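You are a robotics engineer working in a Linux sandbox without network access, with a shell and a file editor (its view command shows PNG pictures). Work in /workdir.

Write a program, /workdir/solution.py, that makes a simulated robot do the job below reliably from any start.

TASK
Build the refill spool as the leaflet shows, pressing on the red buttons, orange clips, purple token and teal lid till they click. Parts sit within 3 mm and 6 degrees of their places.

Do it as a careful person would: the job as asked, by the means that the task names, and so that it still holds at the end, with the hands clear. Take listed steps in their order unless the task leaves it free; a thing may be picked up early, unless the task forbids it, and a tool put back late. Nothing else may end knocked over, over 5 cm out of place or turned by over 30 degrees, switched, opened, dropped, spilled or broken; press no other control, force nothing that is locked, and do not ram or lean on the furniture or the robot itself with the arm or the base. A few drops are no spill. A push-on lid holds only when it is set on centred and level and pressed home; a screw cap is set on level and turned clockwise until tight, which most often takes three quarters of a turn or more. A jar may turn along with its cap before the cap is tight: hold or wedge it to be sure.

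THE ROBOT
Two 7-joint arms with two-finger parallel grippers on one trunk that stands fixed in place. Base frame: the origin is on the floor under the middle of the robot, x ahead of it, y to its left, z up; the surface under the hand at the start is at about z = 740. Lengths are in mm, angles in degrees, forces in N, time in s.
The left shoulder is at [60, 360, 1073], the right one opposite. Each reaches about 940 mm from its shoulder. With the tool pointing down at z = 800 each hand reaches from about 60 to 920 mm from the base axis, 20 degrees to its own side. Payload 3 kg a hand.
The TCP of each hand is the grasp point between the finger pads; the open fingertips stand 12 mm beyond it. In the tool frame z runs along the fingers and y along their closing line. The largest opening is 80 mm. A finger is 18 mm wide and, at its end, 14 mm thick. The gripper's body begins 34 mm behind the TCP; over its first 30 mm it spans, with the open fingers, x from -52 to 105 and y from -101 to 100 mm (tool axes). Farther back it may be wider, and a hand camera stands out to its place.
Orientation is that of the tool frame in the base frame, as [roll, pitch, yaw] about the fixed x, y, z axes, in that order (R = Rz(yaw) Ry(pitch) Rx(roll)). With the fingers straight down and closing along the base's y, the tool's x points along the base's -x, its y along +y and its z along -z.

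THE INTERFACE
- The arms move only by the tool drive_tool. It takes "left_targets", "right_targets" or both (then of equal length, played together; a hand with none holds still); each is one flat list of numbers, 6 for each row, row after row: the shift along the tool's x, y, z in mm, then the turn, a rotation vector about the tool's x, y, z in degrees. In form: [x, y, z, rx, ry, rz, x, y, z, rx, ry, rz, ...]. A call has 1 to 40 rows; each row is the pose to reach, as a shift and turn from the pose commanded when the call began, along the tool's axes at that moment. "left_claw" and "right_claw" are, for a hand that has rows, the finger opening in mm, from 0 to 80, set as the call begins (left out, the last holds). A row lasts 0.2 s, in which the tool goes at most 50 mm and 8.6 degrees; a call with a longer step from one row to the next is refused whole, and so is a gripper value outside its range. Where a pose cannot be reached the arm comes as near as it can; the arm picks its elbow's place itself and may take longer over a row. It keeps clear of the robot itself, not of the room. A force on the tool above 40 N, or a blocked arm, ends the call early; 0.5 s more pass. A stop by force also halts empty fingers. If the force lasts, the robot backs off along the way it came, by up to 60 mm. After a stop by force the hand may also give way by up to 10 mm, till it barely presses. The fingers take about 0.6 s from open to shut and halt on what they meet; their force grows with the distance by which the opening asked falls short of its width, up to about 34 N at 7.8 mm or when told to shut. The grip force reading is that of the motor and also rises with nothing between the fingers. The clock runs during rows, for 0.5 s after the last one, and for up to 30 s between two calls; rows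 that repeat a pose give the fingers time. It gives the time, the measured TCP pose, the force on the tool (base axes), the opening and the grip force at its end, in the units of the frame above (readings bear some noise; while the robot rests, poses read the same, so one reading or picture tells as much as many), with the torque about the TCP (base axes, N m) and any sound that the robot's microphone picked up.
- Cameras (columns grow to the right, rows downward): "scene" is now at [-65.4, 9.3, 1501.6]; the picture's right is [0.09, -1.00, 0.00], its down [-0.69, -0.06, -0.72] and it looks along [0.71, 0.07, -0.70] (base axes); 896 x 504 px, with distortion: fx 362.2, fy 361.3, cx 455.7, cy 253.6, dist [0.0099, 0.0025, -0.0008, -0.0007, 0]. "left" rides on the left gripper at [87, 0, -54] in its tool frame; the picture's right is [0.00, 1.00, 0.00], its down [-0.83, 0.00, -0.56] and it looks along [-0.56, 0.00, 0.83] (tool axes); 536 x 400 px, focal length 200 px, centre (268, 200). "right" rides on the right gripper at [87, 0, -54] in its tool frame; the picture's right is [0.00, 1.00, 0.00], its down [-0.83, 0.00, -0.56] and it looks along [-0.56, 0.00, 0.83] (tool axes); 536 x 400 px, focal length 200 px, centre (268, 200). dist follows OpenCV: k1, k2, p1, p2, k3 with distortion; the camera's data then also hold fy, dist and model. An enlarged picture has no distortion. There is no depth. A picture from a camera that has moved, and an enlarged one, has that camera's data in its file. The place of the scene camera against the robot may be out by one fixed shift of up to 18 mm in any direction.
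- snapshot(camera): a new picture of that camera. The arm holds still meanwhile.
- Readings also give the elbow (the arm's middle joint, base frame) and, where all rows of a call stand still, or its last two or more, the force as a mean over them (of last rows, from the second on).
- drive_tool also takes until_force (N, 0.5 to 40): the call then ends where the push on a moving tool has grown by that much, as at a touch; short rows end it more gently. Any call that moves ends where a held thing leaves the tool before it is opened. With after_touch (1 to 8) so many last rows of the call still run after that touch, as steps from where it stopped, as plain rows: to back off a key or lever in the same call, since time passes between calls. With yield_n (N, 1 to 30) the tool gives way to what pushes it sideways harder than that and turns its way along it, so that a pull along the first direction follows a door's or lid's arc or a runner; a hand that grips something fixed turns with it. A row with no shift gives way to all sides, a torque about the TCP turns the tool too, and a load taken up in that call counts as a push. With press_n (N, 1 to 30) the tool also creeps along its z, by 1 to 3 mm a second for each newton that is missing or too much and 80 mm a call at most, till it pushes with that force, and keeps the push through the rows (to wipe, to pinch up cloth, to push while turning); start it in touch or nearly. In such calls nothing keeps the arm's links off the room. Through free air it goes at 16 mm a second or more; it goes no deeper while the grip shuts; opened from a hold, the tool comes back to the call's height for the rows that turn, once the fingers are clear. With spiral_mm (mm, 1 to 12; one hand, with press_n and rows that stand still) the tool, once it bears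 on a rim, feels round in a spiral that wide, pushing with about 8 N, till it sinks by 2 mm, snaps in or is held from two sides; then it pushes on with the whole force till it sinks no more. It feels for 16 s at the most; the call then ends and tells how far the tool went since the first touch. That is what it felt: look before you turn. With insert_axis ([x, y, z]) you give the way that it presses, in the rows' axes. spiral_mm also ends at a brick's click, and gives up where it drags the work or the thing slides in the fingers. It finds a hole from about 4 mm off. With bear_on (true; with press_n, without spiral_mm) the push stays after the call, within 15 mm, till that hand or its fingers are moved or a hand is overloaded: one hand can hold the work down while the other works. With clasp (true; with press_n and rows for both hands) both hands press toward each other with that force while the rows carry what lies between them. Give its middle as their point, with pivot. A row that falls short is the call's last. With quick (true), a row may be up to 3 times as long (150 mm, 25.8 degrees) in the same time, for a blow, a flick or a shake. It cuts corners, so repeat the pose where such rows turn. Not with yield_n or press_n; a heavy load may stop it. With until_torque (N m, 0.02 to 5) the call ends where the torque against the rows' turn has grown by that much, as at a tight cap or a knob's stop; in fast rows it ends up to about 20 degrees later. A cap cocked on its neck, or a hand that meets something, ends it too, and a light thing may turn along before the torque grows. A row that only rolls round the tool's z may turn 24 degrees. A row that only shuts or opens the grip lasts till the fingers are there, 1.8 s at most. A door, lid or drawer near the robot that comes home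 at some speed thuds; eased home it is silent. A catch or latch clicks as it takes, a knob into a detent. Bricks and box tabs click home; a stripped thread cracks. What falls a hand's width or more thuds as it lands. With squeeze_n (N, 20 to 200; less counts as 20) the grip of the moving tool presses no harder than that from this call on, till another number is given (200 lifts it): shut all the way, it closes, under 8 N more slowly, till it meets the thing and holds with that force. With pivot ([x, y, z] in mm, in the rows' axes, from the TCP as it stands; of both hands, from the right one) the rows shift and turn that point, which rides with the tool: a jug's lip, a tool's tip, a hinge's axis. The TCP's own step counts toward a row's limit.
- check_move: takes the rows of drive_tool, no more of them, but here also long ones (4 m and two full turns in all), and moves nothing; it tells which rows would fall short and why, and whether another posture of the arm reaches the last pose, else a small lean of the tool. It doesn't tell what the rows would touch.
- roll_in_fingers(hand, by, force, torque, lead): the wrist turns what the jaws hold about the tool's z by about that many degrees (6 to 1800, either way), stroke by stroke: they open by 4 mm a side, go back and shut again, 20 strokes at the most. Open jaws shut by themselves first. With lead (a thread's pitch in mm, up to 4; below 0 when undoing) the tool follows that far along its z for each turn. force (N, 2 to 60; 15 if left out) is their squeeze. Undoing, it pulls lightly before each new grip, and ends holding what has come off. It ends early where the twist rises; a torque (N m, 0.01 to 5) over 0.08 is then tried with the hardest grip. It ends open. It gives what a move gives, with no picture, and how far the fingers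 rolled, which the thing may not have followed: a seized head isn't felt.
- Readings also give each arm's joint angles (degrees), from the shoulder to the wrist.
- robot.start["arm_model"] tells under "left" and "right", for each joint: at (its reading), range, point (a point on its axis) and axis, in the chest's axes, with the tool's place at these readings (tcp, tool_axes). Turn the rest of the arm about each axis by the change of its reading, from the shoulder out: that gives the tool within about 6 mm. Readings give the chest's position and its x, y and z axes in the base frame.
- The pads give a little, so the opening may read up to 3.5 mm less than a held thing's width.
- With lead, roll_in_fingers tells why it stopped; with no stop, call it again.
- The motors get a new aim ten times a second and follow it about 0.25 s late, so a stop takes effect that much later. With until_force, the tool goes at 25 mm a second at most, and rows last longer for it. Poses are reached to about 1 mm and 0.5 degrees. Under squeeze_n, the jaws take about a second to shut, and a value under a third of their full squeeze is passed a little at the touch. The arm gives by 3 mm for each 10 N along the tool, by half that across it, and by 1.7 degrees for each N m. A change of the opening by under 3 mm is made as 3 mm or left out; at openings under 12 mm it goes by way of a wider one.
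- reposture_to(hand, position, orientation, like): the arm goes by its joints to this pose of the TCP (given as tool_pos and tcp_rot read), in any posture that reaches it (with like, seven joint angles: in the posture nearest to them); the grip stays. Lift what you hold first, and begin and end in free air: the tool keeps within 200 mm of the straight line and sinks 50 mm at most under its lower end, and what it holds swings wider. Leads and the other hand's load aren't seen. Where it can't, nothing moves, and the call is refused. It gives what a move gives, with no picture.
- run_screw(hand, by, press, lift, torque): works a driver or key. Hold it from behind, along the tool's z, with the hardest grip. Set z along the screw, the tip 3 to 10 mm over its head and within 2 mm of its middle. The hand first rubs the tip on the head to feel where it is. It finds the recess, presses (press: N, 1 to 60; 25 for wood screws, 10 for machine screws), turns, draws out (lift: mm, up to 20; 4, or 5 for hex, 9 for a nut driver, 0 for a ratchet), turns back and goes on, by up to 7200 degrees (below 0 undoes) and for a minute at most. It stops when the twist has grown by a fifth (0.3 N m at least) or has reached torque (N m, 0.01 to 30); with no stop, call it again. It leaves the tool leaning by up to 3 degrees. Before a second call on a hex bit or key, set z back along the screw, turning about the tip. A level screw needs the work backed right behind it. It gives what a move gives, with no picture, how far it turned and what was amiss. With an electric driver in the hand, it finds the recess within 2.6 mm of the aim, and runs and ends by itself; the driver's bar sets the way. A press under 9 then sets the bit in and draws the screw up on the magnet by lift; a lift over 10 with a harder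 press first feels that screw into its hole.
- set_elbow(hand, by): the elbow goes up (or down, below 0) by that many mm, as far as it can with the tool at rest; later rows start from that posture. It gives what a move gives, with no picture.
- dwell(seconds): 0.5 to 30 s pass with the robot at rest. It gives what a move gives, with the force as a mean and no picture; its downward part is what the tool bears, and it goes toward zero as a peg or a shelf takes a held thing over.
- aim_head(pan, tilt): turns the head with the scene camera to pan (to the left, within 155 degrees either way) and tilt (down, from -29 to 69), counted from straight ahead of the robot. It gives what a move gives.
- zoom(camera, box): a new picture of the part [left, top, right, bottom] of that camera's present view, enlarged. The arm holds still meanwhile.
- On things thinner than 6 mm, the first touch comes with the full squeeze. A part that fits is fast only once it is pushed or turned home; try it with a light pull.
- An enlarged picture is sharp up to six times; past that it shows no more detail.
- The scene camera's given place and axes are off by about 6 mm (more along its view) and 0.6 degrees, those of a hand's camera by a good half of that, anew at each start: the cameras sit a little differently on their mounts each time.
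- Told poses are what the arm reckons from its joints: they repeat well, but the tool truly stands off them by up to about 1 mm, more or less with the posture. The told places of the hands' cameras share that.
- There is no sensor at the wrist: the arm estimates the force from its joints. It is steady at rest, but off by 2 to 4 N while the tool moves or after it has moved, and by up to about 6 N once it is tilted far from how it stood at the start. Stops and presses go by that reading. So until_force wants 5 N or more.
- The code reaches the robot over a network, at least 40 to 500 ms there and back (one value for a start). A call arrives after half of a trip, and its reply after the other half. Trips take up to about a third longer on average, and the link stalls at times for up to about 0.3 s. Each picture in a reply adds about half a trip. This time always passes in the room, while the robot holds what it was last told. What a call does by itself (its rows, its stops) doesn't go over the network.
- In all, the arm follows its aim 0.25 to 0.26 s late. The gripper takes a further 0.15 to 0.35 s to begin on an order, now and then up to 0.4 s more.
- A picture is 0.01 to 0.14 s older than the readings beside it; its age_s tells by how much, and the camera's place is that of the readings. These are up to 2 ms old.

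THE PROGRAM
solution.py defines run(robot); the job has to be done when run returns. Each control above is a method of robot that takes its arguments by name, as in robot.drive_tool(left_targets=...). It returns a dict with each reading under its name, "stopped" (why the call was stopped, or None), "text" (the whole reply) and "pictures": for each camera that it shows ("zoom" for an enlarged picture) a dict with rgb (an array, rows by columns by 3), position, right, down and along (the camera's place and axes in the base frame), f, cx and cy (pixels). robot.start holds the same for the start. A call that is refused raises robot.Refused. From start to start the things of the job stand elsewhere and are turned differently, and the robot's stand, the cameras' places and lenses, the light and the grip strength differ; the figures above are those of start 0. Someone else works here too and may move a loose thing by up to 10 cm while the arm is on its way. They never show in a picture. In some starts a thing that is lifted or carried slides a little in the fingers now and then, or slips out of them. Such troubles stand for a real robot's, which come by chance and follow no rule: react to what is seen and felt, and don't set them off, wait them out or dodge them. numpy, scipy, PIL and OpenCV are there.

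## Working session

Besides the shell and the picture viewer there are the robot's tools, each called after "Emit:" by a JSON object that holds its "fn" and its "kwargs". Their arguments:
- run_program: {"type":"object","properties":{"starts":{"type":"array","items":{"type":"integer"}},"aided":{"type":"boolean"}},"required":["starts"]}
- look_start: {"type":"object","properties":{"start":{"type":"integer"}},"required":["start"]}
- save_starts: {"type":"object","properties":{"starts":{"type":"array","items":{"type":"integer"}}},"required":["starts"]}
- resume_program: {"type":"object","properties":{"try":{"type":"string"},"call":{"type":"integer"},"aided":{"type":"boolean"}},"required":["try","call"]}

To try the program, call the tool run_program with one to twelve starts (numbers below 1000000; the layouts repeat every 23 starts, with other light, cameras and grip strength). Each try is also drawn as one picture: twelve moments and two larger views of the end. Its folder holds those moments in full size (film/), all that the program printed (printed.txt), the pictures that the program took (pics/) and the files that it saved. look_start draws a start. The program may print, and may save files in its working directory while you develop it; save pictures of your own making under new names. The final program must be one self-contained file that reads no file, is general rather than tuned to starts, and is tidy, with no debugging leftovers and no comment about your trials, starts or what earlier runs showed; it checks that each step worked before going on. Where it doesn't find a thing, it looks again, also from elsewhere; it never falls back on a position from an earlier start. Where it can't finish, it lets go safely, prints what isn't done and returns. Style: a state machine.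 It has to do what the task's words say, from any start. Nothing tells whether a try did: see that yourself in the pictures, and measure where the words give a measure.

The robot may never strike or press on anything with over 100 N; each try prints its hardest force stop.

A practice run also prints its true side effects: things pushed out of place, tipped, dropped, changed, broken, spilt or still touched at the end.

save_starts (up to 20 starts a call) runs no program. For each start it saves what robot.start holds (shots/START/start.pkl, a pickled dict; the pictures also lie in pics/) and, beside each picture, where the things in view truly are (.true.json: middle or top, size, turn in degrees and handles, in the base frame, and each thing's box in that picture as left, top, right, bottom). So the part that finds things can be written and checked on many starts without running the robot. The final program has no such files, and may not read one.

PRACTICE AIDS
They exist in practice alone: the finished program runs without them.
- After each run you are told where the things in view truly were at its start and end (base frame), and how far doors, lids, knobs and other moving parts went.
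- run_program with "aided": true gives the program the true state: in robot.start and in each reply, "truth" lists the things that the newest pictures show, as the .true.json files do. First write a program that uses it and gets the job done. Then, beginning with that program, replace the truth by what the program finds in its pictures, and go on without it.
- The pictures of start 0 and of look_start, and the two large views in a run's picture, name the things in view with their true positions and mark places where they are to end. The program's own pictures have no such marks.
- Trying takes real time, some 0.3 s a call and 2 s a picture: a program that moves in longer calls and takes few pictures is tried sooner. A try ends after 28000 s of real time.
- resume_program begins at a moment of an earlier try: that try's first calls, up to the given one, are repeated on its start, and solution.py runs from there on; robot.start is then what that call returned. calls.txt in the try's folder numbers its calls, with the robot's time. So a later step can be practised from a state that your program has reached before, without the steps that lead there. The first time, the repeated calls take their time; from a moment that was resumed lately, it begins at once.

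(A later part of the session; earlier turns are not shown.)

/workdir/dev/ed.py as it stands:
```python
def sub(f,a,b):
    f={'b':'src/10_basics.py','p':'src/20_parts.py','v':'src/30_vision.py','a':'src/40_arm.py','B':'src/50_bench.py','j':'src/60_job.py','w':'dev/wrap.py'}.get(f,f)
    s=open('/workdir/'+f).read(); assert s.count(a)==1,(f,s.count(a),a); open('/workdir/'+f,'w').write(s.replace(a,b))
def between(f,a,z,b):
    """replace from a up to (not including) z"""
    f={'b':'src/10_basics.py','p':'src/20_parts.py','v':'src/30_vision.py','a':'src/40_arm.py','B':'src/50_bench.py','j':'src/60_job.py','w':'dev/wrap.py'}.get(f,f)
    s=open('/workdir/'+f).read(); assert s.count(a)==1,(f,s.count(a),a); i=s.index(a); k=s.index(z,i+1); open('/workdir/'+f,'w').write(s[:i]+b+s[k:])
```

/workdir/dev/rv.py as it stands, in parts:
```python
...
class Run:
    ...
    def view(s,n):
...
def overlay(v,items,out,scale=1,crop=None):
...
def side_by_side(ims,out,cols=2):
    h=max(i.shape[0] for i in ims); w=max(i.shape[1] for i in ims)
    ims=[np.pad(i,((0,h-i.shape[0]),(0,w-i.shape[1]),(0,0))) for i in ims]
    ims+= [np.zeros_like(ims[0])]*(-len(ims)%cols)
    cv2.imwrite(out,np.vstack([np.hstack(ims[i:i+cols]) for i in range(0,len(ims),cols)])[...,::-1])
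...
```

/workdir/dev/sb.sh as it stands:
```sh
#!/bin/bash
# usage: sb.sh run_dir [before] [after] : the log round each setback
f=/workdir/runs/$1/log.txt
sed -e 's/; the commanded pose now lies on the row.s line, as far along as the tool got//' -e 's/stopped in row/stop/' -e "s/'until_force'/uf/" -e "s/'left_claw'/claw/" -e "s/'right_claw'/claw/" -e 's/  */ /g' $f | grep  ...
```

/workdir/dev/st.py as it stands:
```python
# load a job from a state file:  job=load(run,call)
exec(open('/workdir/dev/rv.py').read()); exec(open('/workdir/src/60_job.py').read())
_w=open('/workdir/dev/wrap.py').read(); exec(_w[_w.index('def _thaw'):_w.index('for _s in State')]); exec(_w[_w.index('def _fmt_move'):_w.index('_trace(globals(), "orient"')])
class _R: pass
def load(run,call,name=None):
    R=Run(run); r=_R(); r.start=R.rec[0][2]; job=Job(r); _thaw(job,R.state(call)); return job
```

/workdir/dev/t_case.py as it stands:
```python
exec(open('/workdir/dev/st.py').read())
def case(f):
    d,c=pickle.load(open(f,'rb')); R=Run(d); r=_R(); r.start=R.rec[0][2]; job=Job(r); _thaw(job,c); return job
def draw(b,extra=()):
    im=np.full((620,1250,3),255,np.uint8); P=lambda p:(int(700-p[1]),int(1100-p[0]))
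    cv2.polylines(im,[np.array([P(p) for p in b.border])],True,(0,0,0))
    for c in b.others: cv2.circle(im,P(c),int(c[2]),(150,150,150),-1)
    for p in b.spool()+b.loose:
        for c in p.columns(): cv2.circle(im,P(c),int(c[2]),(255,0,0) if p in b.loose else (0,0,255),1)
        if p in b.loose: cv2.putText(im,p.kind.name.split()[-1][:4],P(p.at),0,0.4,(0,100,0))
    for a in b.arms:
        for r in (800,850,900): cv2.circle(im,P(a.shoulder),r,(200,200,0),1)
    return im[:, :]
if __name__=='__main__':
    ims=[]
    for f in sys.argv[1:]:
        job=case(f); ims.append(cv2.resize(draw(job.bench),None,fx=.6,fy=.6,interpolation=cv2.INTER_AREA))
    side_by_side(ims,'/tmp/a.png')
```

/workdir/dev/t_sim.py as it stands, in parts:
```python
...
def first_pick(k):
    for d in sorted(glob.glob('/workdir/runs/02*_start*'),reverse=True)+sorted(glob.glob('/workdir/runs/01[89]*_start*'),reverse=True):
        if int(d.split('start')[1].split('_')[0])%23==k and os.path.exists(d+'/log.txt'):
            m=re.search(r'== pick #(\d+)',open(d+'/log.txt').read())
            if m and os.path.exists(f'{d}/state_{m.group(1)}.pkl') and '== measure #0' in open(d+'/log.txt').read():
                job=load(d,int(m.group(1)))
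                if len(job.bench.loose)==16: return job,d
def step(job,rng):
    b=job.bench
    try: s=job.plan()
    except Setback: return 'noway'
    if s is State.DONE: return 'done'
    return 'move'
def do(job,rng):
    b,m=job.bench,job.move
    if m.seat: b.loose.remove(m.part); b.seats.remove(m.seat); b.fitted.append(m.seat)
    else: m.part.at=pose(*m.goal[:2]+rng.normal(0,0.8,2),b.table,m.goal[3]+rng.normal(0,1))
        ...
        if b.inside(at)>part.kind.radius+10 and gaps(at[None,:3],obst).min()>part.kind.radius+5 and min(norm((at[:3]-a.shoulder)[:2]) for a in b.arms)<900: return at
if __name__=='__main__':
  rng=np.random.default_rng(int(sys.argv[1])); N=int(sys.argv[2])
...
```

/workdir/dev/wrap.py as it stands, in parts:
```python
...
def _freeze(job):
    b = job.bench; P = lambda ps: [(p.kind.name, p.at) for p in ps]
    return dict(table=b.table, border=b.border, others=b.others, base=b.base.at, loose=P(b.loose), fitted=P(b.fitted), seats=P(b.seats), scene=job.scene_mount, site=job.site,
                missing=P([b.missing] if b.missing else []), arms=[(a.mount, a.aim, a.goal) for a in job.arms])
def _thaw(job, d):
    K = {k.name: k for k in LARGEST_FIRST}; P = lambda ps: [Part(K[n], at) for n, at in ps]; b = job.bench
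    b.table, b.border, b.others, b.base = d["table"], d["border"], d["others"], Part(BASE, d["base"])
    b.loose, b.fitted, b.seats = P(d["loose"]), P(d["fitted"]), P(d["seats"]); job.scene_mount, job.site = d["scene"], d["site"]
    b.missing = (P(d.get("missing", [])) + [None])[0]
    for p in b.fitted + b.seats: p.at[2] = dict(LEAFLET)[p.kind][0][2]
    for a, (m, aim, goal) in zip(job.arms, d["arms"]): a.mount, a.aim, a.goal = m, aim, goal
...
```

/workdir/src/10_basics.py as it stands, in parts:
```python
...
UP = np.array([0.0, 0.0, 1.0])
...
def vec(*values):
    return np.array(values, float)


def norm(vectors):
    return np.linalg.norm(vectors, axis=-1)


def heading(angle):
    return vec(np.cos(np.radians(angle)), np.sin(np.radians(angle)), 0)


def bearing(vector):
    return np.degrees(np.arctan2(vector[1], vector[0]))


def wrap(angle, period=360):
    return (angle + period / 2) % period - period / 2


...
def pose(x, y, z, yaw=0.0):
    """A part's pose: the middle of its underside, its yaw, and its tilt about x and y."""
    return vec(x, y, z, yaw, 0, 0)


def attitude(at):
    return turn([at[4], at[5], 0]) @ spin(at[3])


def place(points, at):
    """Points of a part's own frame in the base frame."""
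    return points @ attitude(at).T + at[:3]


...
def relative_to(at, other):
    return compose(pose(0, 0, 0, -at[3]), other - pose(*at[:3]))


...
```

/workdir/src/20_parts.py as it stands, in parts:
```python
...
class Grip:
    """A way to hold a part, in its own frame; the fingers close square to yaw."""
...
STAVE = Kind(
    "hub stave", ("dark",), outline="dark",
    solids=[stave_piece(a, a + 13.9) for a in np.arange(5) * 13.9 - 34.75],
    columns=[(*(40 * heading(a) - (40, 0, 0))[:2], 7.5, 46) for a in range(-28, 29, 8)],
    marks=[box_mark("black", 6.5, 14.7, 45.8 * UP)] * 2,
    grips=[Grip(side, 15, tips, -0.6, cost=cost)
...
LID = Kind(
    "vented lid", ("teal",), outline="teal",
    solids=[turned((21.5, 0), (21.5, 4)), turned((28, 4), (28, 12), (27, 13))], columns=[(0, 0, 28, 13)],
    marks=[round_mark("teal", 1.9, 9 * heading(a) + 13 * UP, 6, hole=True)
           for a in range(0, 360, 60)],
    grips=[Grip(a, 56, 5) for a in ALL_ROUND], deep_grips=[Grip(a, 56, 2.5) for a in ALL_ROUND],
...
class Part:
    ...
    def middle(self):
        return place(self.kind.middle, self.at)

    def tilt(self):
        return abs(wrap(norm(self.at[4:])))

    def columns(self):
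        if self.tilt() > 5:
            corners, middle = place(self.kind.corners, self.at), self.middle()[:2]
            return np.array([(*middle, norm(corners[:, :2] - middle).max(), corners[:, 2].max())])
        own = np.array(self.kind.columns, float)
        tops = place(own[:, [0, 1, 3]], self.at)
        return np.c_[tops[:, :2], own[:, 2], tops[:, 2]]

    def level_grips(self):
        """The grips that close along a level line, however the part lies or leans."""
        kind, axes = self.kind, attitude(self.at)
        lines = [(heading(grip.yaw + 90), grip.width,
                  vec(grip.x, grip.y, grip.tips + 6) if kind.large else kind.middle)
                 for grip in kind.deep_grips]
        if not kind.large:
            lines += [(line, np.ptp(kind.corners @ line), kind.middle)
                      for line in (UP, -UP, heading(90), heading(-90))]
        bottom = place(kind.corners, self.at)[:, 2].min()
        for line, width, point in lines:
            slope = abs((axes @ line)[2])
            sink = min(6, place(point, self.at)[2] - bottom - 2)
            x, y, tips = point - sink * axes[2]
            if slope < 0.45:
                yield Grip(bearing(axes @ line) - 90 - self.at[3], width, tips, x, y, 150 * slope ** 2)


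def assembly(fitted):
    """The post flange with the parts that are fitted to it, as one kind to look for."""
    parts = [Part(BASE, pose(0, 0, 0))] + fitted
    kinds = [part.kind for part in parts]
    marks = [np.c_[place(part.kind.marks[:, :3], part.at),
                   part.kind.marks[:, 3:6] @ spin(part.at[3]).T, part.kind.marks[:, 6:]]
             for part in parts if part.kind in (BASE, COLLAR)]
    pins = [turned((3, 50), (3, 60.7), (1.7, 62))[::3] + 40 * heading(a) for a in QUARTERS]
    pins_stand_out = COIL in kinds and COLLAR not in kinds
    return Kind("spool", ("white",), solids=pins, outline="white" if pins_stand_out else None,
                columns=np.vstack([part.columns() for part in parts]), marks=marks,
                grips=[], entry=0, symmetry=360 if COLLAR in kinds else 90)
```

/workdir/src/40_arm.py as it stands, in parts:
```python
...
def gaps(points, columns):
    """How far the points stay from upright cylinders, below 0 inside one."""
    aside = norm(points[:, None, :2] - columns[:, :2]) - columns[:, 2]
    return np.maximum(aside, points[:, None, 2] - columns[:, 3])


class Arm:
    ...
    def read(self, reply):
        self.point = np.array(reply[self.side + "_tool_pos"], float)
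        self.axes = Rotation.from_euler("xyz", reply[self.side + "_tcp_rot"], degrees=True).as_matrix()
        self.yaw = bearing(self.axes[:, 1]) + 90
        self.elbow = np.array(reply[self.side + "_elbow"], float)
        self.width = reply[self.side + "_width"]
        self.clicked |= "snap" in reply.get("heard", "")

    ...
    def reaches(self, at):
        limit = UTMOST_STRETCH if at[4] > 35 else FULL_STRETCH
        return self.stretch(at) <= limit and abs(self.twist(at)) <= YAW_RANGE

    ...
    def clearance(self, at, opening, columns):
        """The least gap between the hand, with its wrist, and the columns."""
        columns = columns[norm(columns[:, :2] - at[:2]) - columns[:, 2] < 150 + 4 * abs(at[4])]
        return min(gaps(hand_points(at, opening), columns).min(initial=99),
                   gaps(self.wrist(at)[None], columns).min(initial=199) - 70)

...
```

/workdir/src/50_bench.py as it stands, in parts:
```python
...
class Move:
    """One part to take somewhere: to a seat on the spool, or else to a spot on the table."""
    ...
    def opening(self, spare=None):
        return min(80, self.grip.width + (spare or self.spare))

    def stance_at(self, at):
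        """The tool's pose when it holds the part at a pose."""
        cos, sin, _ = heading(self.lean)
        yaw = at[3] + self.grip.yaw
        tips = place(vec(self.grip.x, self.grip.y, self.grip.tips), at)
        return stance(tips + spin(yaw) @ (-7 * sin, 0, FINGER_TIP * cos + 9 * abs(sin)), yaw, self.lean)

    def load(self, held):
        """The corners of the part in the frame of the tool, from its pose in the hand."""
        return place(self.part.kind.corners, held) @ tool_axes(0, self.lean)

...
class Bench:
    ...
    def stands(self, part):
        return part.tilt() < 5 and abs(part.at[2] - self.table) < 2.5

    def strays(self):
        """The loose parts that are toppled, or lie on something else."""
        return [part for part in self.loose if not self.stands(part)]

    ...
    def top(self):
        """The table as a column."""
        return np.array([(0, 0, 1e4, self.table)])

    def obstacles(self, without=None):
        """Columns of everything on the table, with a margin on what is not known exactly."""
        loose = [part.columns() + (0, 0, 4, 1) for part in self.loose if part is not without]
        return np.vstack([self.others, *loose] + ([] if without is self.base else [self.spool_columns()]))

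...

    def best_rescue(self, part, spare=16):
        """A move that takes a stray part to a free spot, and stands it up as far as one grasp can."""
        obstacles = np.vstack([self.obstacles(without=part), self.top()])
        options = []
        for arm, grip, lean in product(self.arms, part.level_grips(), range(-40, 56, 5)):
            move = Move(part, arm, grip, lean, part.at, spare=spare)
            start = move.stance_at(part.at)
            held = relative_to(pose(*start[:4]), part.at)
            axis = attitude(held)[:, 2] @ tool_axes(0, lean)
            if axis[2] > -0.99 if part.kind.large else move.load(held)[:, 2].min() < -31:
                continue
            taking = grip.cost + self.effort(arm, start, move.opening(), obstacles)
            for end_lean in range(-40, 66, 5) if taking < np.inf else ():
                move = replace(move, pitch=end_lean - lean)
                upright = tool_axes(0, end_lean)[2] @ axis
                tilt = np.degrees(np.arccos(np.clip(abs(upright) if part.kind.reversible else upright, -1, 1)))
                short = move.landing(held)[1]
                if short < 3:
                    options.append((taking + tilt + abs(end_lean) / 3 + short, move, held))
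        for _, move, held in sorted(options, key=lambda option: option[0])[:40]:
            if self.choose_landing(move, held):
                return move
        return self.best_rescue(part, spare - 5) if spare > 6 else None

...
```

Emit:
{"fn": "run_program", "kwargs": {"starts": [52,53,54,55]}}

```text
start 52: the program ran to its end; ended at 1078 s after 671 calls; force stops 0; side effects: none; picture: runs/026_start52/film.png
truly, at the start (base frame, mm): post flange middle [778.0, 82.0, 771.0], turned -90.0 degrees; hub stave middle [622.0, 237.0, 763.0], turned -83.0 degrees; hub stave middle [640.0, 184.0, 763.0], turned -86.0 degrees; hub stave middle [650.0, 310.0, 763.0], turned -78.0 degrees; hub stave middle [641.0, 456.0, 763.0], turned -112.0 degrees; refill coil middle [795.0, 338.0, 762.0], turned -108.0 degrees; collar flange middle [786.0, -138.0, 748.0], turned -104.0 degrees; drier sleeve middle [830.0, 526.0, 771.0], turned -61.0 degrees; silica gel cartridge middle [949.0, 398.0, 766.0], turned -97.0 degrees; lock button middle [628.0, 116.0, 746.0], turned -94.0 degrees; lock button middle [598.0, 20.0, 746.0], turned -74.0 degrees; lock button middle [656.0, 33.0, 746.0], turned -108.0 degrees; lock button middle [644.0, -111.0, 746.0], turned -102.0 degrees; vented lid middle [868.0, -321.0, 746.0], turned -60.0 degrees; strand clip middle [620.0, -160.0, 746.0], turned -88.0 degrees; strand clip middle [605.0, -215.0, 746.0], turned -94.0 degrees
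truly, at the end (base frame, mm): post flange middle [725.0, 45.0, 771.0], turned -59.0 degrees; hub stave middle [757.0, 64.0, 767.0], turned 30.0 degrees; hub stave middle [744.0, 14.0, 767.0], turned -59.0 degrees; hub stave middle [706.0, 77.0, 767.0], turned 120.0 degrees; hub stave middle [693.0, 27.0, 767.0], turned -149.0 degrees; refill coil middle [724.0, 46.0, 766.0], turned -150.0 degrees; collar flange middle [725.0, 46.0, 798.0], turned -59.0 degrees; drier sleeve middle [724.0, 46.0, 785.0], turned -61.0 degrees; silica gel cartridge middle [725.0, 46.0, 784.0], turned -97.0 degrees; lock button middle [745.0, 11.0, 801.0], turned -109.0 degrees; lock button middle [690.0, 25.0, 801.0], turned -73.0 degrees; lock button middle [759.0, 66.0, 801.0], turned 146.0 degrees; lock button middle [704.0, 80.0, 801.0], turned -86.0 degrees; vented lid middle [724.0, 46.0, 819.0], turned -59.0 degrees; strand clip middle [687.0, 108.0, 801.0], turned -58.0 degrees; strand clip middle [763.0, -17.0, 801.0], turned -60.0 degrees
Setback: test drop
Setback: test drop
Setback: test drop
fitted 16 of 16

start 53: the program ran to its end; ended at 390 s after 226 calls; force stops 0; side effects: none; picture: runs/026_start53/film.png
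truly, at the start (base frame, mm): post flange middle [822.0, 108.0, 771.0], turned -95.0 degrees; hub stave middle [649.0, 184.0, 763.0], turned -97.0 degrees; hub stave middle [669.0, 255.0, 763.0], turned -109.0 degrees; hub stave middle [613.0, 360.0, 763.0], turned -77.0 degrees; hub stave middle [627.0, 434.0, 763.0], turned -61.0 degrees; refill coil middle [811.0, 330.0, 762.0], turned -108.0 degrees; collar flange middle [829.0, -121.0, 748.0], turned -96.0 degrees; drier sleeve middle [773.0, 510.0, 771.0], turned -80.0 degrees; silica gel cartridge middle [852.0, 510.0, 766.0], turned -106.0 degrees; lock button middle [613.0, 92.0, 746.0], turned -70.0 degrees; lock button middle [584.0, 13.0, 746.0], turned -59.0 degrees; lock button middle [635.0, 26.0, 746.0], turned -55.0 degrees; lock button middle [697.0, -111.0, 746.0], turned -94.0 degrees; vented lid middle [873.0, -299.0, 746.0], turned -88.0 degrees; strand clip middle [698.0, -254.0, 746.0], turned -52.0 degrees; strand clip middle [661.0, -162.0, 746.0], turned -54.0 degrees
truly, at the end (base frame, mm): post flange middle [726.0, 46.0, 771.0], turned -65.0 degrees; hub stave middle [711.0, 80.0, 767.0], turned 114.0 degrees; hub stave middle [693.0, 30.0, 767.0], turned -156.0 degrees; hub stave middle [780.0, 21.0, 754.0], turned -4.0 degrees; hub stave middle [627.0, 434.0, 763.0], turned -61.0 degrees; refill coil middle [811.0, 330.0, 762.0], turned -108.0 degrees; collar flange middle [829.0, -121.0, 748.0], turned -96.0 degrees; drier sleeve middle [773.0, 510.0, 771.0], turned -80.0 degrees; silica gel cartridge middle [852.0, 510.0, 766.0], turned -106.0 degrees; lock button middle [613.0, 92.0, 746.0], turned -70.0 degrees; lock button middle [584.0, 13.0, 746.0], turned -59.0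 degrees; lock button middle [610.0, -30.0, 746.0], turned -55.0 degrees; lock button middle [697.0, -111.0, 746.0], turned -94.0 degrees; vented lid middle [873.0, -299.0, 746.0], turned -88.0 degrees; strand clip middle [698.0, -254.0, 746.0], turned -52.0 degrees; strand clip middle [661.0, -162.0, 746.0], turned -54.0 degrees
Setback: test drop
Setback: test drop
Setback: no way was found to go on
Setback: no way was found to go on
Setback: no way was found to go on
Setback: no way was found to go on
Not done: hub stave, hub stave, refill coil, collar flange, lock button, lock button, lock button, lock button, drier sleeve, silica gel cartridge, vented lid, purple token, strand clip, strand clip
fitted 2 of 16

start 54: the program ran to its end; ended at 1178 s after 696 calls; force stops 0; side effects: none; picture: runs/026_start54/film.png
truly, at the start (base frame, mm): post flange middle [761.0, 106.0, 771.0], turned -80.0 degrees; hub stave middle [608.0, 235.0, 763.0], turned -90.0 degrees; hub stave middle [669.0, 311.0, 763.0], turned -68.0 degrees; hub stave middle [681.0, 244.0, 763.0], turned -99.0 degrees; hub stave middle [667.0, 438.0, 763.0], turned -96.0 degrees; refill coil middle [837.0, 330.0, 762.0], turned -115.0 degrees; collar flange middle [781.0, -112.0, 748.0], turned -96.0 degrees; drier sleeve middle [749.0, 513.0, 771.0], turned -71.0 degrees; silica gel cartridge middle [864.0, 482.0, 766.0], turned -119.0 degrees; lock button middle [629.0, 110.0, 746.0], turned -59.0 degrees; lock button middle [604.0, 34.0, 746.0], turned -57.0 degrees; lock button middle [606.0, -57.0, 746.0], turned -95.0 degrees; lock button middle [649.0, -127.0, 746.0], turned -93.0 degrees; vented lid middle [821.0, -299.0, 746.0], turned -66.0 degrees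; strand clip middle [610.0, -196.0, 746.0], turned -107.0 degrees; strand clip middle [604.0, -283.0, 746.0], turned -114.0 degrees
truly, at the end (base frame, mm): post flange middle [711.0, 60.0, 771.0], turned -67.0 degrees; hub stave middle [745.0, 74.0, 767.0], turned 22.0 degrees; hub stave middle [697.0, 94.0, 767.0], turned 114.0 degrees; hub stave middle [725.0, 25.0, 767.0], turned -68.0 degrees; hub stave middle [676.0, 46.0, 767.0], turned -157.0 degrees; refill coil middle [710.0, 60.0, 766.0], turned -67.0 degrees; collar flange middle [710.0, 59.0, 798.0], turned -68.0 degrees; drier sleeve middle [749.0, 513.0, 771.0], turned -71.0 degrees; silica gel cartridge middle [864.0, 482.0, 766.0], turned -119.0 degrees; lock button middle [696.0, 97.0, 801.0], turned -67.0 degrees; lock button middle [726.0, 23.0, 801.0], turned -24.0 degrees; lock button middle [615.0, 45.0, 746.0], turned -75.0 degrees; lock button middle [674.0, 44.0, 801.0], turned -100.0 degrees; vented lid middle [821.0, -299.0, 746.0], turned -66.0 degrees; strand clip middle [610.0, -196.0, 746.0], turned -107.0 degrees; strand clip middle [604.0, -283.0, 746.0], turned -114.0 degrees
Setback: test drop
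Setback: test drop
Setback: test drop
Setback: test drop
Setback: test drop
Setback: test drop
Setback: no way was found to go on
Setback: no way was found to go on
Setback: no way was found to go on
Setback: no way was found to go on
Setback: no way was found to go on
Not done: lock button, drier sleeve, silica gel cartridge, vented lid, purple token, strand clip, strand clip
fitted 9 of 16

start 55: the program ran to its end; ended at 546 s after 229 calls; force stops 0; side effects: none; picture: runs/026_start55/film.png
truly, at the start (base frame, mm): post flange middle [775.0, 109.0, 771.0], turned -102.0 degrees; hub stave middle [604.0, 246.0, 763.0], turned -100.0 degrees; hub stave middle [602.0, 296.0, 763.0], turned -90.0 degrees; hub stave middle [630.0, 369.0, 763.0], turned -76.0 degrees; hub stave middle [612.0, 444.0, 763.0], turned -67.0 degrees; refill coil middle [780.0, 332.0, 762.0], turned -111.0 degrees; collar flange middle [826.0, -150.0, 748.0], turned -89.0 degrees; drier sleeve middle [700.0, 492.0, 771.0], turned -69.0 degrees; silica gel cartridge middle [924.0, 394.0, 766.0], turned -108.0 degrees; lock button middle [598.0, 175.0, 746.0], turned -101.0 degrees; lock button middle [656.0, -90.0, 746.0], turned -69.0 degrees; lock button middle [610.0, -52.0, 746.0], turned -125.0 degrees; lock button middle [617.0, -98.0, 746.0], turned -118.0 degrees; vented lid middle [735.0, -338.0, 746.0], turned -96.0 degrees; strand clip middle [595.0, -167.0, 746.0], turned -111.0 degrees; strand clip middle [643.0, -229.0, 746.0], turned -74.0 degrees
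truly, at the end (base frame, mm): post flange middle [710.0, 44.0, 771.0], turned -72.0 degrees; hub stave middle [604.0, 246.0, 763.0], turned -100.0 degrees; hub stave middle [602.0, 296.0, 763.0], turned -90.0 degrees; hub stave middle [652.0, 76.0, 754.0], turned -80.0 degrees; hub stave middle [612.0, 444.0, 763.0], turned -67.0 degrees; refill coil middle [780.0, 332.0, 762.0], turned -111.0 degrees; collar flange middle [826.0, -150.0, 748.0], turned -89.0 degrees; drier sleeve middle [700.0, 492.0, 771.0], turned -69.0 degrees; silica gel cartridge middle [924.0, 394.0, 766.0], turned -108.0 degrees; lock button middle [598.0, 175.0, 746.0], turned -101.0 degrees; lock button middle [656.0, -90.0, 746.0], turned -69.0 degrees; lock button middle [610.0, -52.0, 746.0], turned -125.0 degrees; lock button middle [617.0, -98.0, 746.0], turned -118.0 degrees; vented lid middle [735.0, -338.0, 746.0], turned -96.0 degrees; strand clip middle [595.0, -167.0, 746.0], turned -111.0 degrees; strand clip middle [643.0, -229.0, 746.0], turned -74.0 degrees
Setback: test drop
Setback: the fingers met something over the hub stave
Setback: the left hand did not get where it was sent
Setback: test drop
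Setback: no way was found to go on
Setback: no way was found to go on
Setback: no way was found to go on
Not done: hub stave, hub stave, hub stave, hub stave, refill coil, collar flange, lock button, lock button, lock button, lock button, drier sleeve, silica gel cartridge, vented lid, purple token, strand clip, strand clip
fitted 0 of 16
```

```bash
cd /workdir; for r in 53 54 55; do echo == $r; grep "recognise\|SETBACK\|DROP\|== survey\|plan:" runs/026_start$r/log.txt | tail -24 | head -14| cut -c1-190; done
```

```text
== 53
  SETBACK test drop
== survey #113 t198 hub stave
  recognise: at [610.65 148.5  762.6 ] -> [622.7  127.49 748.   453.56 -89.88   1.92] tilt 90 mid [623.42 150.37 750.8 ] q [np.float64(0.65), np.float64(0.82), np.float64(0.53)] proud inf (3
== survey #124 t218 
  plan: State.PICK hub stave [622.7  127.49 748.   453.56] left grip(-364.7734192910203,3,-1) w54 lean -30+90 -> [620.  255.  740.6 120. ] seat=False cost 0.0 
== survey #139 t250 hub stave
  recognise: at [619.98 258.17 762.6 ] -> [619.29 260.64 740.86 119.95  -0.17  -0.03] tilt 0 mid [620.66 258.31 763.77] q [np.float64(0.96), np.float64(0.84), np.float64(0.96)] proud inf (4.
== survey #150 t273 
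  plan: State.PICK hub stave [620.49 262.28 740.6  120.  ] left grip(-90,-1,0) w15 lean 0+0 -> [709.49  81.87 744.6  114.68] seat=True cost 3.8 
== survey #174 t314 hub stave
  plan: State.PICK hub stave [614.53 360.36 740.6  282.9 ] left grip(-90,-1,0) w15 lean 0+0 -> [742.55   9.95 744.6  -65.48] seat=True cost 4.3 
DROP hub stave at [39.3   5.09 77.1 ] k 23
  SETBACK test drop
== survey #192 t341 hub stave
== 54
== survey #550 t950 lock button
  recognise: at [619.21  46.53 746.8 ] -> [617.87  46.79 741.15  90.    -0.04  -1.3 ] tilt 1 mid [617.73  46.8  747.65] q [np.float64(0.0), np.float64(0.91), np.float64(0.81)] proud inf 
== survey #563 t969 
  plan: State.PICK lock button [606.19 150.42 740.8   -0.1 ] left grip(120,0,0) w15 lean 0+0 -> [697.42  98.43 794.8  353.84] seat=True cost 4.4 
== survey #597 t1018 lock button
  plan: State.PICK lock button [591.2  -14.78 740.8    0.  ] left grip(60,0,0) w15 lean 0+0 -> [729.83  25.31 794.8   53.84] seat=True cost 4.3 
DROP lock button at [  -2.69 -101.15   68.5 ] k 19
  SETBACK test drop
== survey #615 t1044 lock button
  recognise: at [710.78 -39.55 746.8 ] -> [710.25 -40.22 740.68   0.    -0.77  -1.46] tilt 2 mid [710.08 -40.13 747.18] q [np.float64(0.95), np.float64(0.79), np.float64(0.9)] proud inf (1.1
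== survey #629 t1064 
  plan: State.PICK lock button [710.9  -39.31 740.8    0.  ] right grip(-90.00000000000001,0,0) w15 lean -15+0 -> [ 785.  -150.   740.8  330. ] seat=False cost 0.0 (6.5s)
== survey #645 t1100 lock button
  plan: State.PICK lock button [ 785.42 -150.47  740.8   330.1 ] right grip(300,0,0) w15 lean 0+0 -> [728.95  23.86 794.8  354.44] seat=True cost 4.5 
== 55
  SETBACK the fingers met something over the hub stave
== survey #123 t295 hub stave
  recognise: at [676.25 568.52 762.8 ] -> [692.2  556.91 754.59 266.06 -91.06   3.49] tilt 91 mid [693.16 579.73 751.37] q [np.float64(0.7), np.float64(0.79), np.float64(0.84)] proud inf (3.
== survey #133 t319 
  plan: State.PICK hub stave [692.2  556.91 754.59 266.06] left grip(-178.2245783608039,-9,-0) w54 lean -30+90 -> [650.  630.  740.8 210. ] seat=False cost 0.0 
  SETBACK the left hand did not get where it was sent
== survey #150 t363 hub stave
  recognise: at [612.7  604.03 762.8 ] -> [641.88 625.44 748.55 570.18  50.43 -75.03] tilt 90 mid [622.96 612.5  751.16] q [np.float64(0.74), np.float64(0.61), np.float64(0.56)] proud inf (3
== survey #161 t391 
  plan: State.PICK hub stave [641.88 625.44 748.55 570.18] left grip(-716.2481852746128,3,0) w54 lean -30+90 -> [620.  630.  740.8 270. ] seat=False cost 0.0 
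== survey #176 t430 hub stave
  recognise: at [616.86 628.09 762.8 ] -> [621.35 627.19 740.78 269.31   0.1    0.06] tilt 0 mid [621.41 629.92 763.69] q [np.float64(0.86), np.float64(0.8), np.float64(0.88)] proud inf (4.0
== survey #186 t454 
  plan: State.PICK hub stave [623.83 630.55 740.8  267.83] left grip(-90,-1,0) w15 lean 0+0 -> [673.53  32.16 744.8  198.1 ] seat=True cost 8.3 
```

```bash
cd /workdir; cat > /tmp/t.py <<'E'
exec(open('/workdir/dev/t_case.py').read().split("if __name__")[0])
ims=[]
for r in ('026_start53','026_start54','026_start55'):
    R=Run(r); n=max(R.states); job=load(r,n); b=job.bench
    print(r,n,b.base.at,[(p.kind.name,p.at,relative_to(b.base.at,pose(*p.middle()))[:3]) for p in b.strays()],[(s.kind.name,s.at[:2]) for s in b.seats[:2]])
    z=[i for i in range(n) if R.rec[i][0]=='zoom' and R.rec[i][1]['camera']!='scene'][-3]
    ims.append(overlay(R.view(z),[(p.kind,p.at) for p in b.strays()],None))
    ims.append(draw(b)[220:620,350:886])
side_by_side(ims[::2]+ims[1::2],'/tmp/a.png',3)
E
python3 /tmp/t.py; P="met something\|did not get" W=170 dev/sb.sh 026_start55 9 0
```

```text
026_start53 224 [726.16  46.37 740.6  -65.49   0.     0.  ] [('hub stave', array([782.63,  43.9 , 752.35, 271.71,  90.78,  -6.45]), array([45.69, 39.14, 14.11]))] [('hub stave', array([40.,  0.])), ('hub stave', array([ 0., 40.]))]
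026_start54 694 [709.92  59.12 740.8  -67.31   0.     0.  ] [] [('lock button', array([ 0., 40.])), ('drier sleeve', array([0., 0.]))]
026_start55 227 [711.29  44.74 740.8  -71.83   0.     0.  ] [('hub stave', array([675.7 ,  80.17, 752.22, 554.76,  17.07, -89.22]), array([-47.88, -45.49,  13.85]))] [('hub stave', array([40.,  0.])), ('hub stave', array([ 0., 40.]))]
 #114 t278 l n0 {'hand': 'left', 'position': [380.0, 550.0, 1000.0], 'orientation': [180, 0, 180], 'like': [-12, -27, -20, 156, -12, 50, -22]} [379.7 550. 999.9] yaw-179.
== plan #116 t278 
 plan: State.PICK hub stave [636.1 558.26 754.41 269.36] left grip(-538.4941023009519,-9,-0) w54 lean -30+90 -> [635. 615. 740.8 90. ] seat=False cost 0.0 
== pick #116 t278 hub stave
 #117 t284 l n16 {claw: 69.69369503657174} [636.2 583.8 890.6] yaw90.7 F [ 0. 2.2 -0.8] w 70.0 el1288 
 #118 t286 l n5 [635.3 583.9 835.3] yaw90.7 F [ 0.8 1.2 -2. ] w 70.0 el1262 
 #119 t288 l n5 [635.7 583.9 785.4] yaw90.7 F [-1.1 0.1 -0.6] w 70.0 el1236 
 #120 t290 l n7 {uf: 8} [636. 583.9 775.2] yaw90.7 F [0.6 1.3 0.9] w 70.0 el1230 stop 5 (left hand): FORCE
 #121 t292 l n8 {uf: 8} [636.2 583.8 775.2] yaw90.5 F [0.4 0.4 2.6] w 69.6 el1230 stop 3 (left hand): FORCE
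 SETBACK the fingers met something over the hub stave
--
 #142 t344 l n1 {claw: 0.0} [693.3 583.6 760.1] yaw88.0 F [-0.6 1.8 0.4] w 54.8 el1179 
== set_down #142 t344 hub stave
 route: lift [38. 40. 42. 48. 55. 62. 63. 63. 63.] len 68 of 68 
 #143 t346 l n5 [692.8 583.5 784. ] yaw88.0 F [0.9 2. 0.4] w 54.8 el1194 
 #144 t352 l n18 [641. 625.7 808.6] yaw31.2 F [-0.3 0.4 -1. ] w 54.8 el1275 
 #145 t354 l n5 [641.5 626.5 791.4] yaw31.3 F [ 0.8 0.8 -2.3] w 54.8 el1235 
 #146 t356 l n12 {uf: 8} [642.6 625.9 778. ] yaw31.8 F [ 2.1 0.5 -1.9] w 54.8 el1236 
 #147 t358 l n1 {claw: 63.69369503657175} [642.5 625.9 777.9] yaw31.9 F [ 2.1 0.4 -1.7] w 63.7 el1236 
 #148 t360 l n5 [642.3 625.6 818. ] yaw31.9 F [ 0.8 0.3 -1.4] w 63.7 el1266 
 SETBACK the left hand did not get where it was sent
```

View /tmp/a.png

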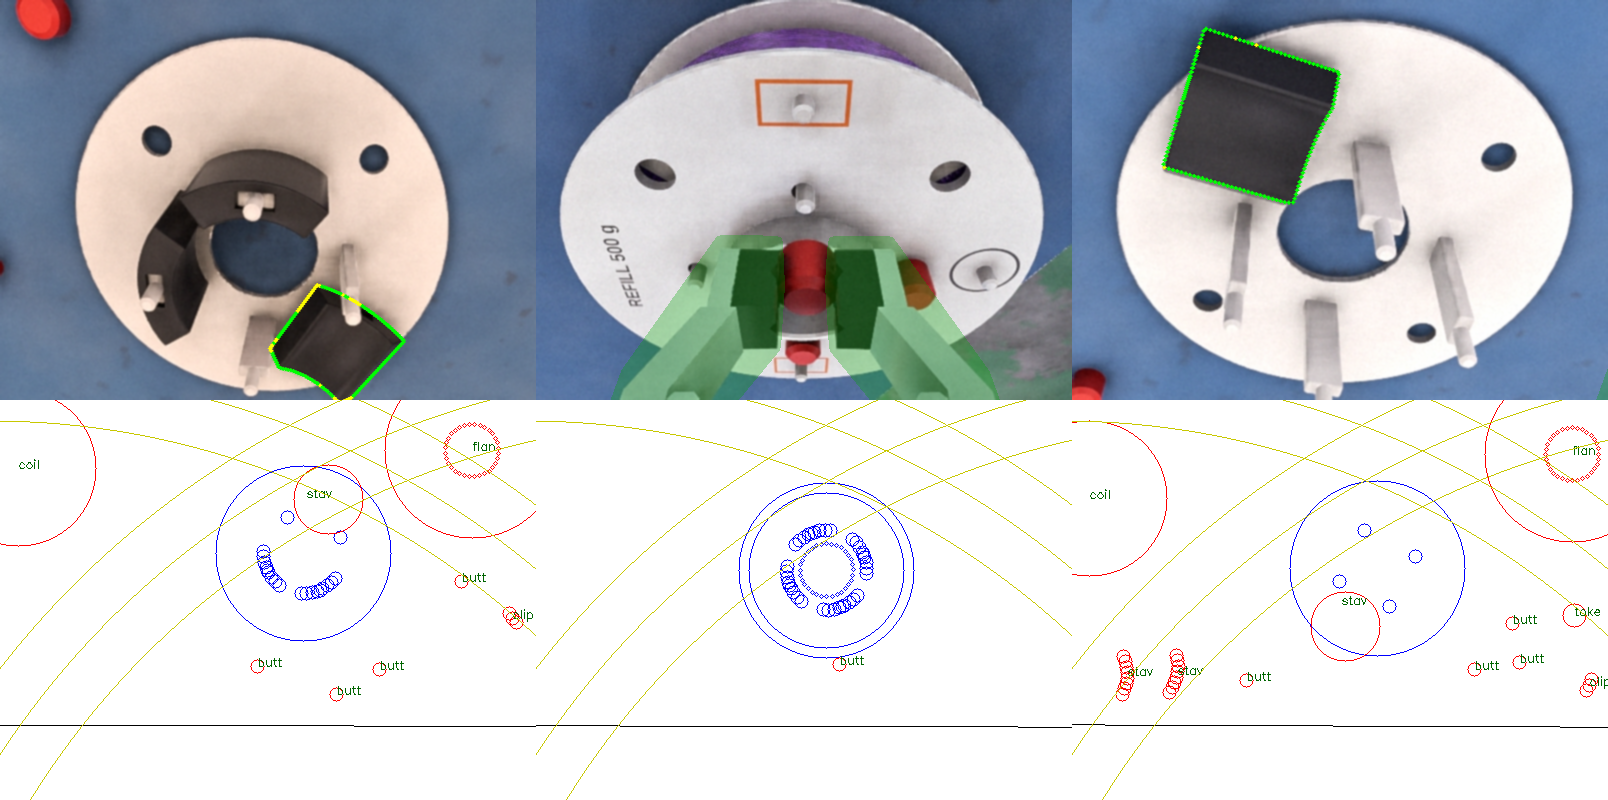

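```bash
cd /workdir; cat > dev/t_rest.py <<'E'
# how many random resting poses near the spool can be rescued:  t_rest.py n kinds...
exec(open('/workdir/dev/t_sim.py').read().split("if __name__")[0])
STAGES={}
def stages(k):
    if k not in STAGES:
        f=f'/tmp/stages_{k}.pkl'
        if not os.path.exists(f):
            job,d=first_pick(k); job.site=None; out=[]; rng=np.random.default_rng(0)
            while step(job,rng)=='move':
                if job.move.seat: out.append((job.move.part.kind.name,job.bench.loose.index(job.move.part),_c.deepcopy(_freeze(job))))
                do(job,rng)
            pickle.dump(out,open(f,'wb'))
        STAGES[k]=pickle.load(open(f,'rb'))
    return STAGES[k]
def dense(kind):
    pts=[]
    for s in kind.solids:
        i,j=np.triu_indices(len(s),1)
        sel=np.random.default_rng(0).choice(len(i),min(len(i),300),replace=False)
        for t in (0,.25,.5,.75,1): pts.append(s[i[sel]]*t+s[j[sel]]*(1-t))
    return np.vstack(pts)
def sample(b,kind,rng,pts):
    cols=b.obstacles(); 
    while True:
        way=rng.uniform(0,360); how=rng.choice(3,p=(.25,.6,.15))
        if kind is STAVE and how==2: how=1
        if kind is LID and how==1: how=2
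        yaw=way+(rng.choice([90,-90]) if kind is STAVE else rng.choice([0,90,180,270])) if how==1 else rng.uniform(0,360)
        at=vec(0,0,0,yaw,*((0,90,180)[how]*heading(way))[:2])
        r=rng.uniform(0,100+kind.span) ; a=rng.uniform(0,360)
        def put(r):
            p=at.copy(); p[:3]=b.base.at[:3]+r*heading(a)-place(kind.middle,at); P=place(pts,p)
            big=np.vstack([b.top(),cols[cols[:,2]>40]])
            under=big[norm(big[:,:2]-(b.base.at[:2]+r*heading(a)[:2]))<big[:,2]][:,3].max()
            p[2]+=under-P[:,2].min(); P=place(pts,p)
            if 4<under-b.table<50 or (under-b.table>=50 and r<29): return None
            c=cols[cols[:,3]>under+(5 if kind is STAVE else .5)]
            if kind is STAVE and under==b.table and r<88+kind.radius*.8: return None
            return p if gaps(P,c).min(initial=9)>-.3 else None
        p=put(r)
        if p is None: continue
        if rng.random()<.3:
            while r>2 and put(r-1) is not None and (r>89 or r<87): r-=1
            p=put(r)
        return p,r
if __name__=='__main__':
    N=int(sys.argv[1]); job,_=first_pick(0)
    for name in sys.argv[2:]:
        kind=globals()[name]; pts=dense(kind); rng=np.random.default_rng(1); bad=[]; T=[]; sp=[]
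        for n in range(N):
            st=[s for s in stages(n%12) if s[0]==kind.name]; _,idx,snap=st[rng.integers(len(st))]
            _thaw(job,_c.deepcopy(snap)); b=job.bench; b.loose.pop(idx)
            at,r=sample(b,kind,rng,pts); part=Part(kind,at)
            if b.stands(part): b.loose=[p for p in b.loose if p.kind is not kind]
            b.loose.append(part); t=time.time(); res=step(job,rng); T.append(time.time()-t)
            if res!='move': bad.append((int(r),int(part.tilt()),int(at[2]-b.table)//30*30)); pickle.dump((_,_c.deepcopy(_freeze(job))),open(f'/tmp/rest_{name}_{n}.pkl','wb'))
            else: sp.append(job.move.spare)
        print(name,len(bad),'of',N,'t %.1f max %.1f'%(np.mean(T),max(T)),np.unique(sp,return_counts=True),sorted(bad),flush=True)
E
export OMP_NUM_THREADS=1; python3 - <<'E'
exec(open('/workdir/dev/t_rest.py').read().split("if __name__=='__main__':\n    N")[0])
for k in range(12): stages(k)
E
(timeout 450 python3 dev/t_rest.py 40 STAVE SLEEVE CARTRIDGE LID > /tmp/ra.txt 2>&1 &); timeout 450 python3 dev/t_rest.py 40 BUTTON TOKEN CLIP > /tmp/rb.txt 2>&1; cat /tmp/ra.txt /tmp/rb.txt
```

```text
STAVE 8 of 40 t 0.5 max 1.0 (array([16]), array([32])) [(0, 0, 0), (1, 0, 0), (9, 0, 0), (62, 90, 0), (71, 90, 0), (74, 90, 0), (83, 90, 0), (109, 90, 0)]
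SLEEVE 2 of 40 t 1.4 max 4.1 (array([16]), array([38])) [(125, 90, 0), (133, 90, 0)]
CARTRIDGE 1 of 40 t 1.7 max 4.5 (array([16]), array([39])) [(115, 90, 0)]
BUTTON 10 of 40 t 1.5 max 4.1 (array([ 6, 11, 16]), array([ 1,  1, 28])) [(37, 90, 60), (38, 90, 60), (38, 90, 60), (42, 90, 60), (48, 90, 60), (95, 180, 0), (95, 180, 0), (101, 90, 0), (104, 90, 0), (107, 90, 0)]
TOKEN 8 of 40 t 1.9 max 4.1 (array([11, 16]), array([ 1, 31])) [(41, 90, 60), (41, 90, 60), (42, 90, 60), (44, 90, 60), (49, 90, 60), (103, 90, 0), (106, 90, 0), (110, 90, 0)]
CLIP 16 of 40 t 0.9 max 1.7 (array([ 6, 16]), array([ 2, 22])) [(35, 0, 30), (35, 90, 60), (40, 90, 30), (41, 90, 30), (43, 90, 30), (43, 90, 30), (44, 0, 30), (45, 90, 30), (47, 90, 60), (96, 90, 0), (99, 90, 0), (100, 90, 0), (100, 90, 0), (105, 90, 0), (108, 90, 0), (110, 90, 0)]
```

```bash
cd /workdir; cat > /tmp/e.py <<'E'
exec(open('/workdir/dev/ed.py').read())
between('p','''    def level_grips(self):''','''

def assembly''','''    def level_grips(self, asides):
        """The grips that close along a level line, however the part lies, and that far off its middle."""
        kind, axes = self.kind, attitude(self.at)
        lines = [(heading(grip.yaw + 90), grip.width,
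                  vec(grip.x, grip.y, grip.tips + 6) if kind.large else kind.middle)
                 for grip in kind.deep_grips]
        if not kind.large:
            lines += [(line, np.ptp(kind.corners @ line), kind.middle)
                      for line in (UP, -UP, heading(90), heading(-90))]
        bottom = place(kind.corners, self.at)[:, 2].min()
        for (line, width, point), aside in product(lines, asides):
            slope, yaw = abs((axes @ line)[2]), bearing(axes @ line) - 90
            sink = min(6, place(point, self.at)[2] - bottom - 2)
            x, y, tips = point + (aside * heading(yaw) - sink * UP) @ axes
            if slope < 0.45 and (abs(aside) < 8 or kind is STAVE):
                yield Grip(yaw - self.at[3], width, tips, x, y, 150 * slope ** 2 + abs(aside))
''')
sub('B','''    def best_rescue(self, part, spare=16):''','''    def best_rescue(self, part, spare=16, asides=(0,)):''')
sub('B','part.level_grips()','part.level_grips(asides)')
sub('B','''        return self.best_rescue(part, spare - 5) if spare > 6 else None''','''        return self.best_rescue(part, 7, (0, 4, -4, 7, -7, 14, -14, 20, -20)) if spare > 7 else None''')
E
python3 /tmp/e.py; export OMP_NUM_THREADS=1; (timeout 550 python3 dev/t_rest.py 40 STAVE SLEEVE CARTRIDGE CLIP > /tmp/ra.txt 2>&1 &); timeout 550 python3 dev/t_rest.py 40 BUTTON TOKEN > /tmp/rb.txt 2>&1; sleep 30; cat /tmp/ra.txt /tmp/rb.txt
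```

```text
STAVE 3 of 40 t 1.3 max 5.6 (array([ 7, 16]), array([ 7, 30])) [(1, 0, 0), (74, 90, 0), (109, 90, 0)]
SLEEVE 2 of 40 t 1.9 max 6.0 (array([16]), array([38])) [(125, 90, 0), (133, 90, 0)]
CARTRIDGE 1 of 40 t 1.8 max 4.3 (array([16]), array([39])) [(115, 90, 0)]
LID 7 of 40 t 3.6 max 7.5 (array([16]), array([33])) [(115, 180, 0), (116, 0, 0), (116, 180, 0), (116, 180, 0), (117, 180, 0), (126, 0, 0), (127, 180, 0)]
BUTTON 4 of 40 t 3.1 max 11.7 (array([ 7, 16]), array([ 9, 27])) [(37, 90, 60), (95, 180, 0), (104, 90, 0), (107, 90, 0)]
TOKEN 4 of 40 t 2.5 max 5.5 (array([ 7, 16]), array([ 5, 31])) [(41, 90, 60), (42, 90, 60), (44, 90, 60), (110, 90, 0)]
```

```bash
cd /workdir; cat /tmp/ra.txt | tail -1; cat > /tmp/t.py <<'E'
exec(open('/workdir/dev/t_case.py').read().split("if __name__")[0])
import os
fs=[f for f in sorted(glob.glob('/tmp/rest_*.pkl')) if os.path.getmtime(f)>time.time()-float(sys.argv[1])]
for f in fs:
    job=case(f); b=job.bench; s=b.loose[-1]
    if b.best_rescue(s): continue
    obst=np.vstack([b.obstacles(without=s),b.top()]); best=[-99,-99,-99]
    for g in s.level_grips((0,4,-4,7,-7)):
        for lean in range(-40,56,5):
            for a in b.arms:
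                m=Move(s,a,g,lean,s.at,spare=7); st=m.stance_at(s.at); held=relative_to(pose(*st[:4]),s.at)
                c=a.clearance(st,m.opening(),obst)
                best[0]=max(best[0],c)
                if a.reaches(st): best[1]=max(best[1],c)
                if a.reaches(st) and m.load(held)[:,2].min()>=-31: best[2]=max(best[2],c)
    d=s.middle()-b.base.at[:3]
    print(f[10:-4],'r %.0f bearing %.0f z %.0f tilt %.0f axis %.0f'%(norm(d[:2]),bearing(d),d[2],s.tilt(),wrap(bearing(attitude(s.at)[:,2])-bearing(d),180)),np.array(best),'near',gaps(s.middle()[None],np.vstack([p.columns() for p in b.loose[:-1]]+[[0,0,0,0]])).min().round())
E
python3 /tmp/t.py 420
```

```text
LID 7 of 40 t 3.6 max 7.5 (array([16]), array([33])) [(115, 180, 0), (116, 0, 0), (116, 180, 0), (116, 180, 0), (117, 180, 0), (126, 0, 0), (127, 180, 0)]Traceback (most recent call last):
  File "/tmp/t.py", line 5, in <module>
    job=case(f); b=job.bench; s=b.loose[-1]
  File "<string>", line 3, in case
  File "<string>", line 9, in __init__
IndexError: list index out of range
```

```bash
cd /workdir; sed -i 's/job,_=first_pick(0)/job,D=first_pick(0)/; s/pickle.dump((_,/pickle.dump((D,/' dev/t_rest.py; sed -i "s/d,c=pickle.load(open(f,'rb')); R=Run(d)/d,c=pickle.load(open(f,'rb')); R=Run(d if d[0]=='\/' else '025_start48')/" dev/t_case.py; python3 /tmp/t.py 700;  cat /tmp/ra.txt | tail -2
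```

```text
BUTTON_1 r 108 bearing -14 z 8 tilt 90 axis 25 [ 2.   -7.13 -7.13] near 281.0
BUTTON_11 r 38 bearing 77 z 62 tilt 90 axis 82 [-0.07 -0.07 -0.07] near 262.0
BUTTON_27 r 104 bearing 126 z 8 tilt 90 axis -49 [-0.23 -0.23 -0.23] near 165.0
BUTTON_37 r 95 bearing 18 z 6 tilt 180 axis -32 [ 2.   -2.61 -2.61] near 217.0
CARTRIDGE_26 r 115 bearing -52 z 22 tilt 90 axis -18 [ 15.5 -15.4 -15.4] near 225.0
CLIP_13 r 45 bearing -77 z 60 tilt 0 axis 77 [-2.26 -2.26 -2.26] near 800.0
CLIP_14 r 101 bearing 145 z 6 tilt 90 axis 42 [-5.34 -6.06 -6.06] near 362.0
CLIP_17 r 44 bearing 137 z 60 tilt 90 axis 46 [1.57 0.9  0.9 ] near 393.0
CLIP_20 r 48 bearing -140 z 66 tilt 90 axis 36 [-0.84 -0.84 -0.84] near 313.0
CLIP_30 r 101 bearing -121 z 6 tilt 90 axis 49 [-3.01 -3.01 -3.01] near 747.0
CLIP_34 r 41 bearing 98 z 60 tilt 90 axis -80 [-1.12 -1.12 -1.12] near 800.0
CLIP_36 r 99 bearing 18 z 12 tilt 90 axis 69 [ 2.72 -6.25 -6.25] near 824.0
LID_14 r 126 bearing 1 z 6 tilt 0 axis -1 [  2.   -15.11 -15.11] near 332.0
LID_19 r 116 bearing 1 z 6 tilt 180 axis 22 [  2.   -15.11 -15.11] near 262.0
LID_2 r 118 bearing 14 z 6 tilt 180 axis -60 [ 2.   -9.81 -9.81] near 352.0
LID_24 r 128 bearing 15 z 6 tilt 180 axis 12 [ 2.   -9.81 -9.81] near 373.0
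LID_31 r 116 bearing -16 z 6 tilt 180 axis 82 [  2.   -15.11 -15.11] near 234.0
LID_33 r 116 bearing -31 z 6 tilt 0 axis 31 [ 2.   -9.81 -9.81] near 188.0
LID_34 r 116 bearing 9 z 6 tilt 180 axis 72 [ 2.   -4.84 -4.84] near 350.0
SLEEVE_18 r 134 bearing -14 z 28 tilt 90 axis -88 [16.86 -0.69 -0.69] near 278.0
SLEEVE_24 r 126 bearing 1 z 28 tilt 90 axis 22 [20.86 -6.5  -6.5 ] near 297.0
STAVE_0 r 74 bearing 10 z 14 tilt 90 axis 18 [3.87 0.34 0.34] near 117.0
STAVE_22 r 110 bearing -27 z 10 tilt 90 axis -44 [ 3.87 -0.82 -0.82] near 59.0
STAVE_25 r 1 bearing 33 z 27 tilt 0 axis -33 [-0.51 -0.51 -0.51] near 131.0
TOKEN_1 r 111 bearing -14 z 12 tilt 90 axis 14 [ 6.1  -0.74 -0.74] near 282.0
TOKEN_16 r 41 bearing 172 z 66 tilt 90 axis -72 [0.47 0.47 0.47] near 317.0
TOKEN_26 r 44 bearing -137 z 66 tilt 90 axis 67 [0.47 0.47 0.47] near 267.0
TOKEN_29 r 43 bearing -136 z 66 tilt 90 axis -72 [0.7 0.7 0.7] near 196.0
CLIP 7 of 40 t 1.5 max 3.8 (array([ 7, 16]), array([11, 22])) [(41, 90, 30), (43, 90, 30), (44, 0, 30), (47, 90, 60), (99, 90, 0), (100, 90, 0), (100, 90, 0)]
, 0), (117, 180, 0), (126, 0, 0), (127, 180, 0)]
```

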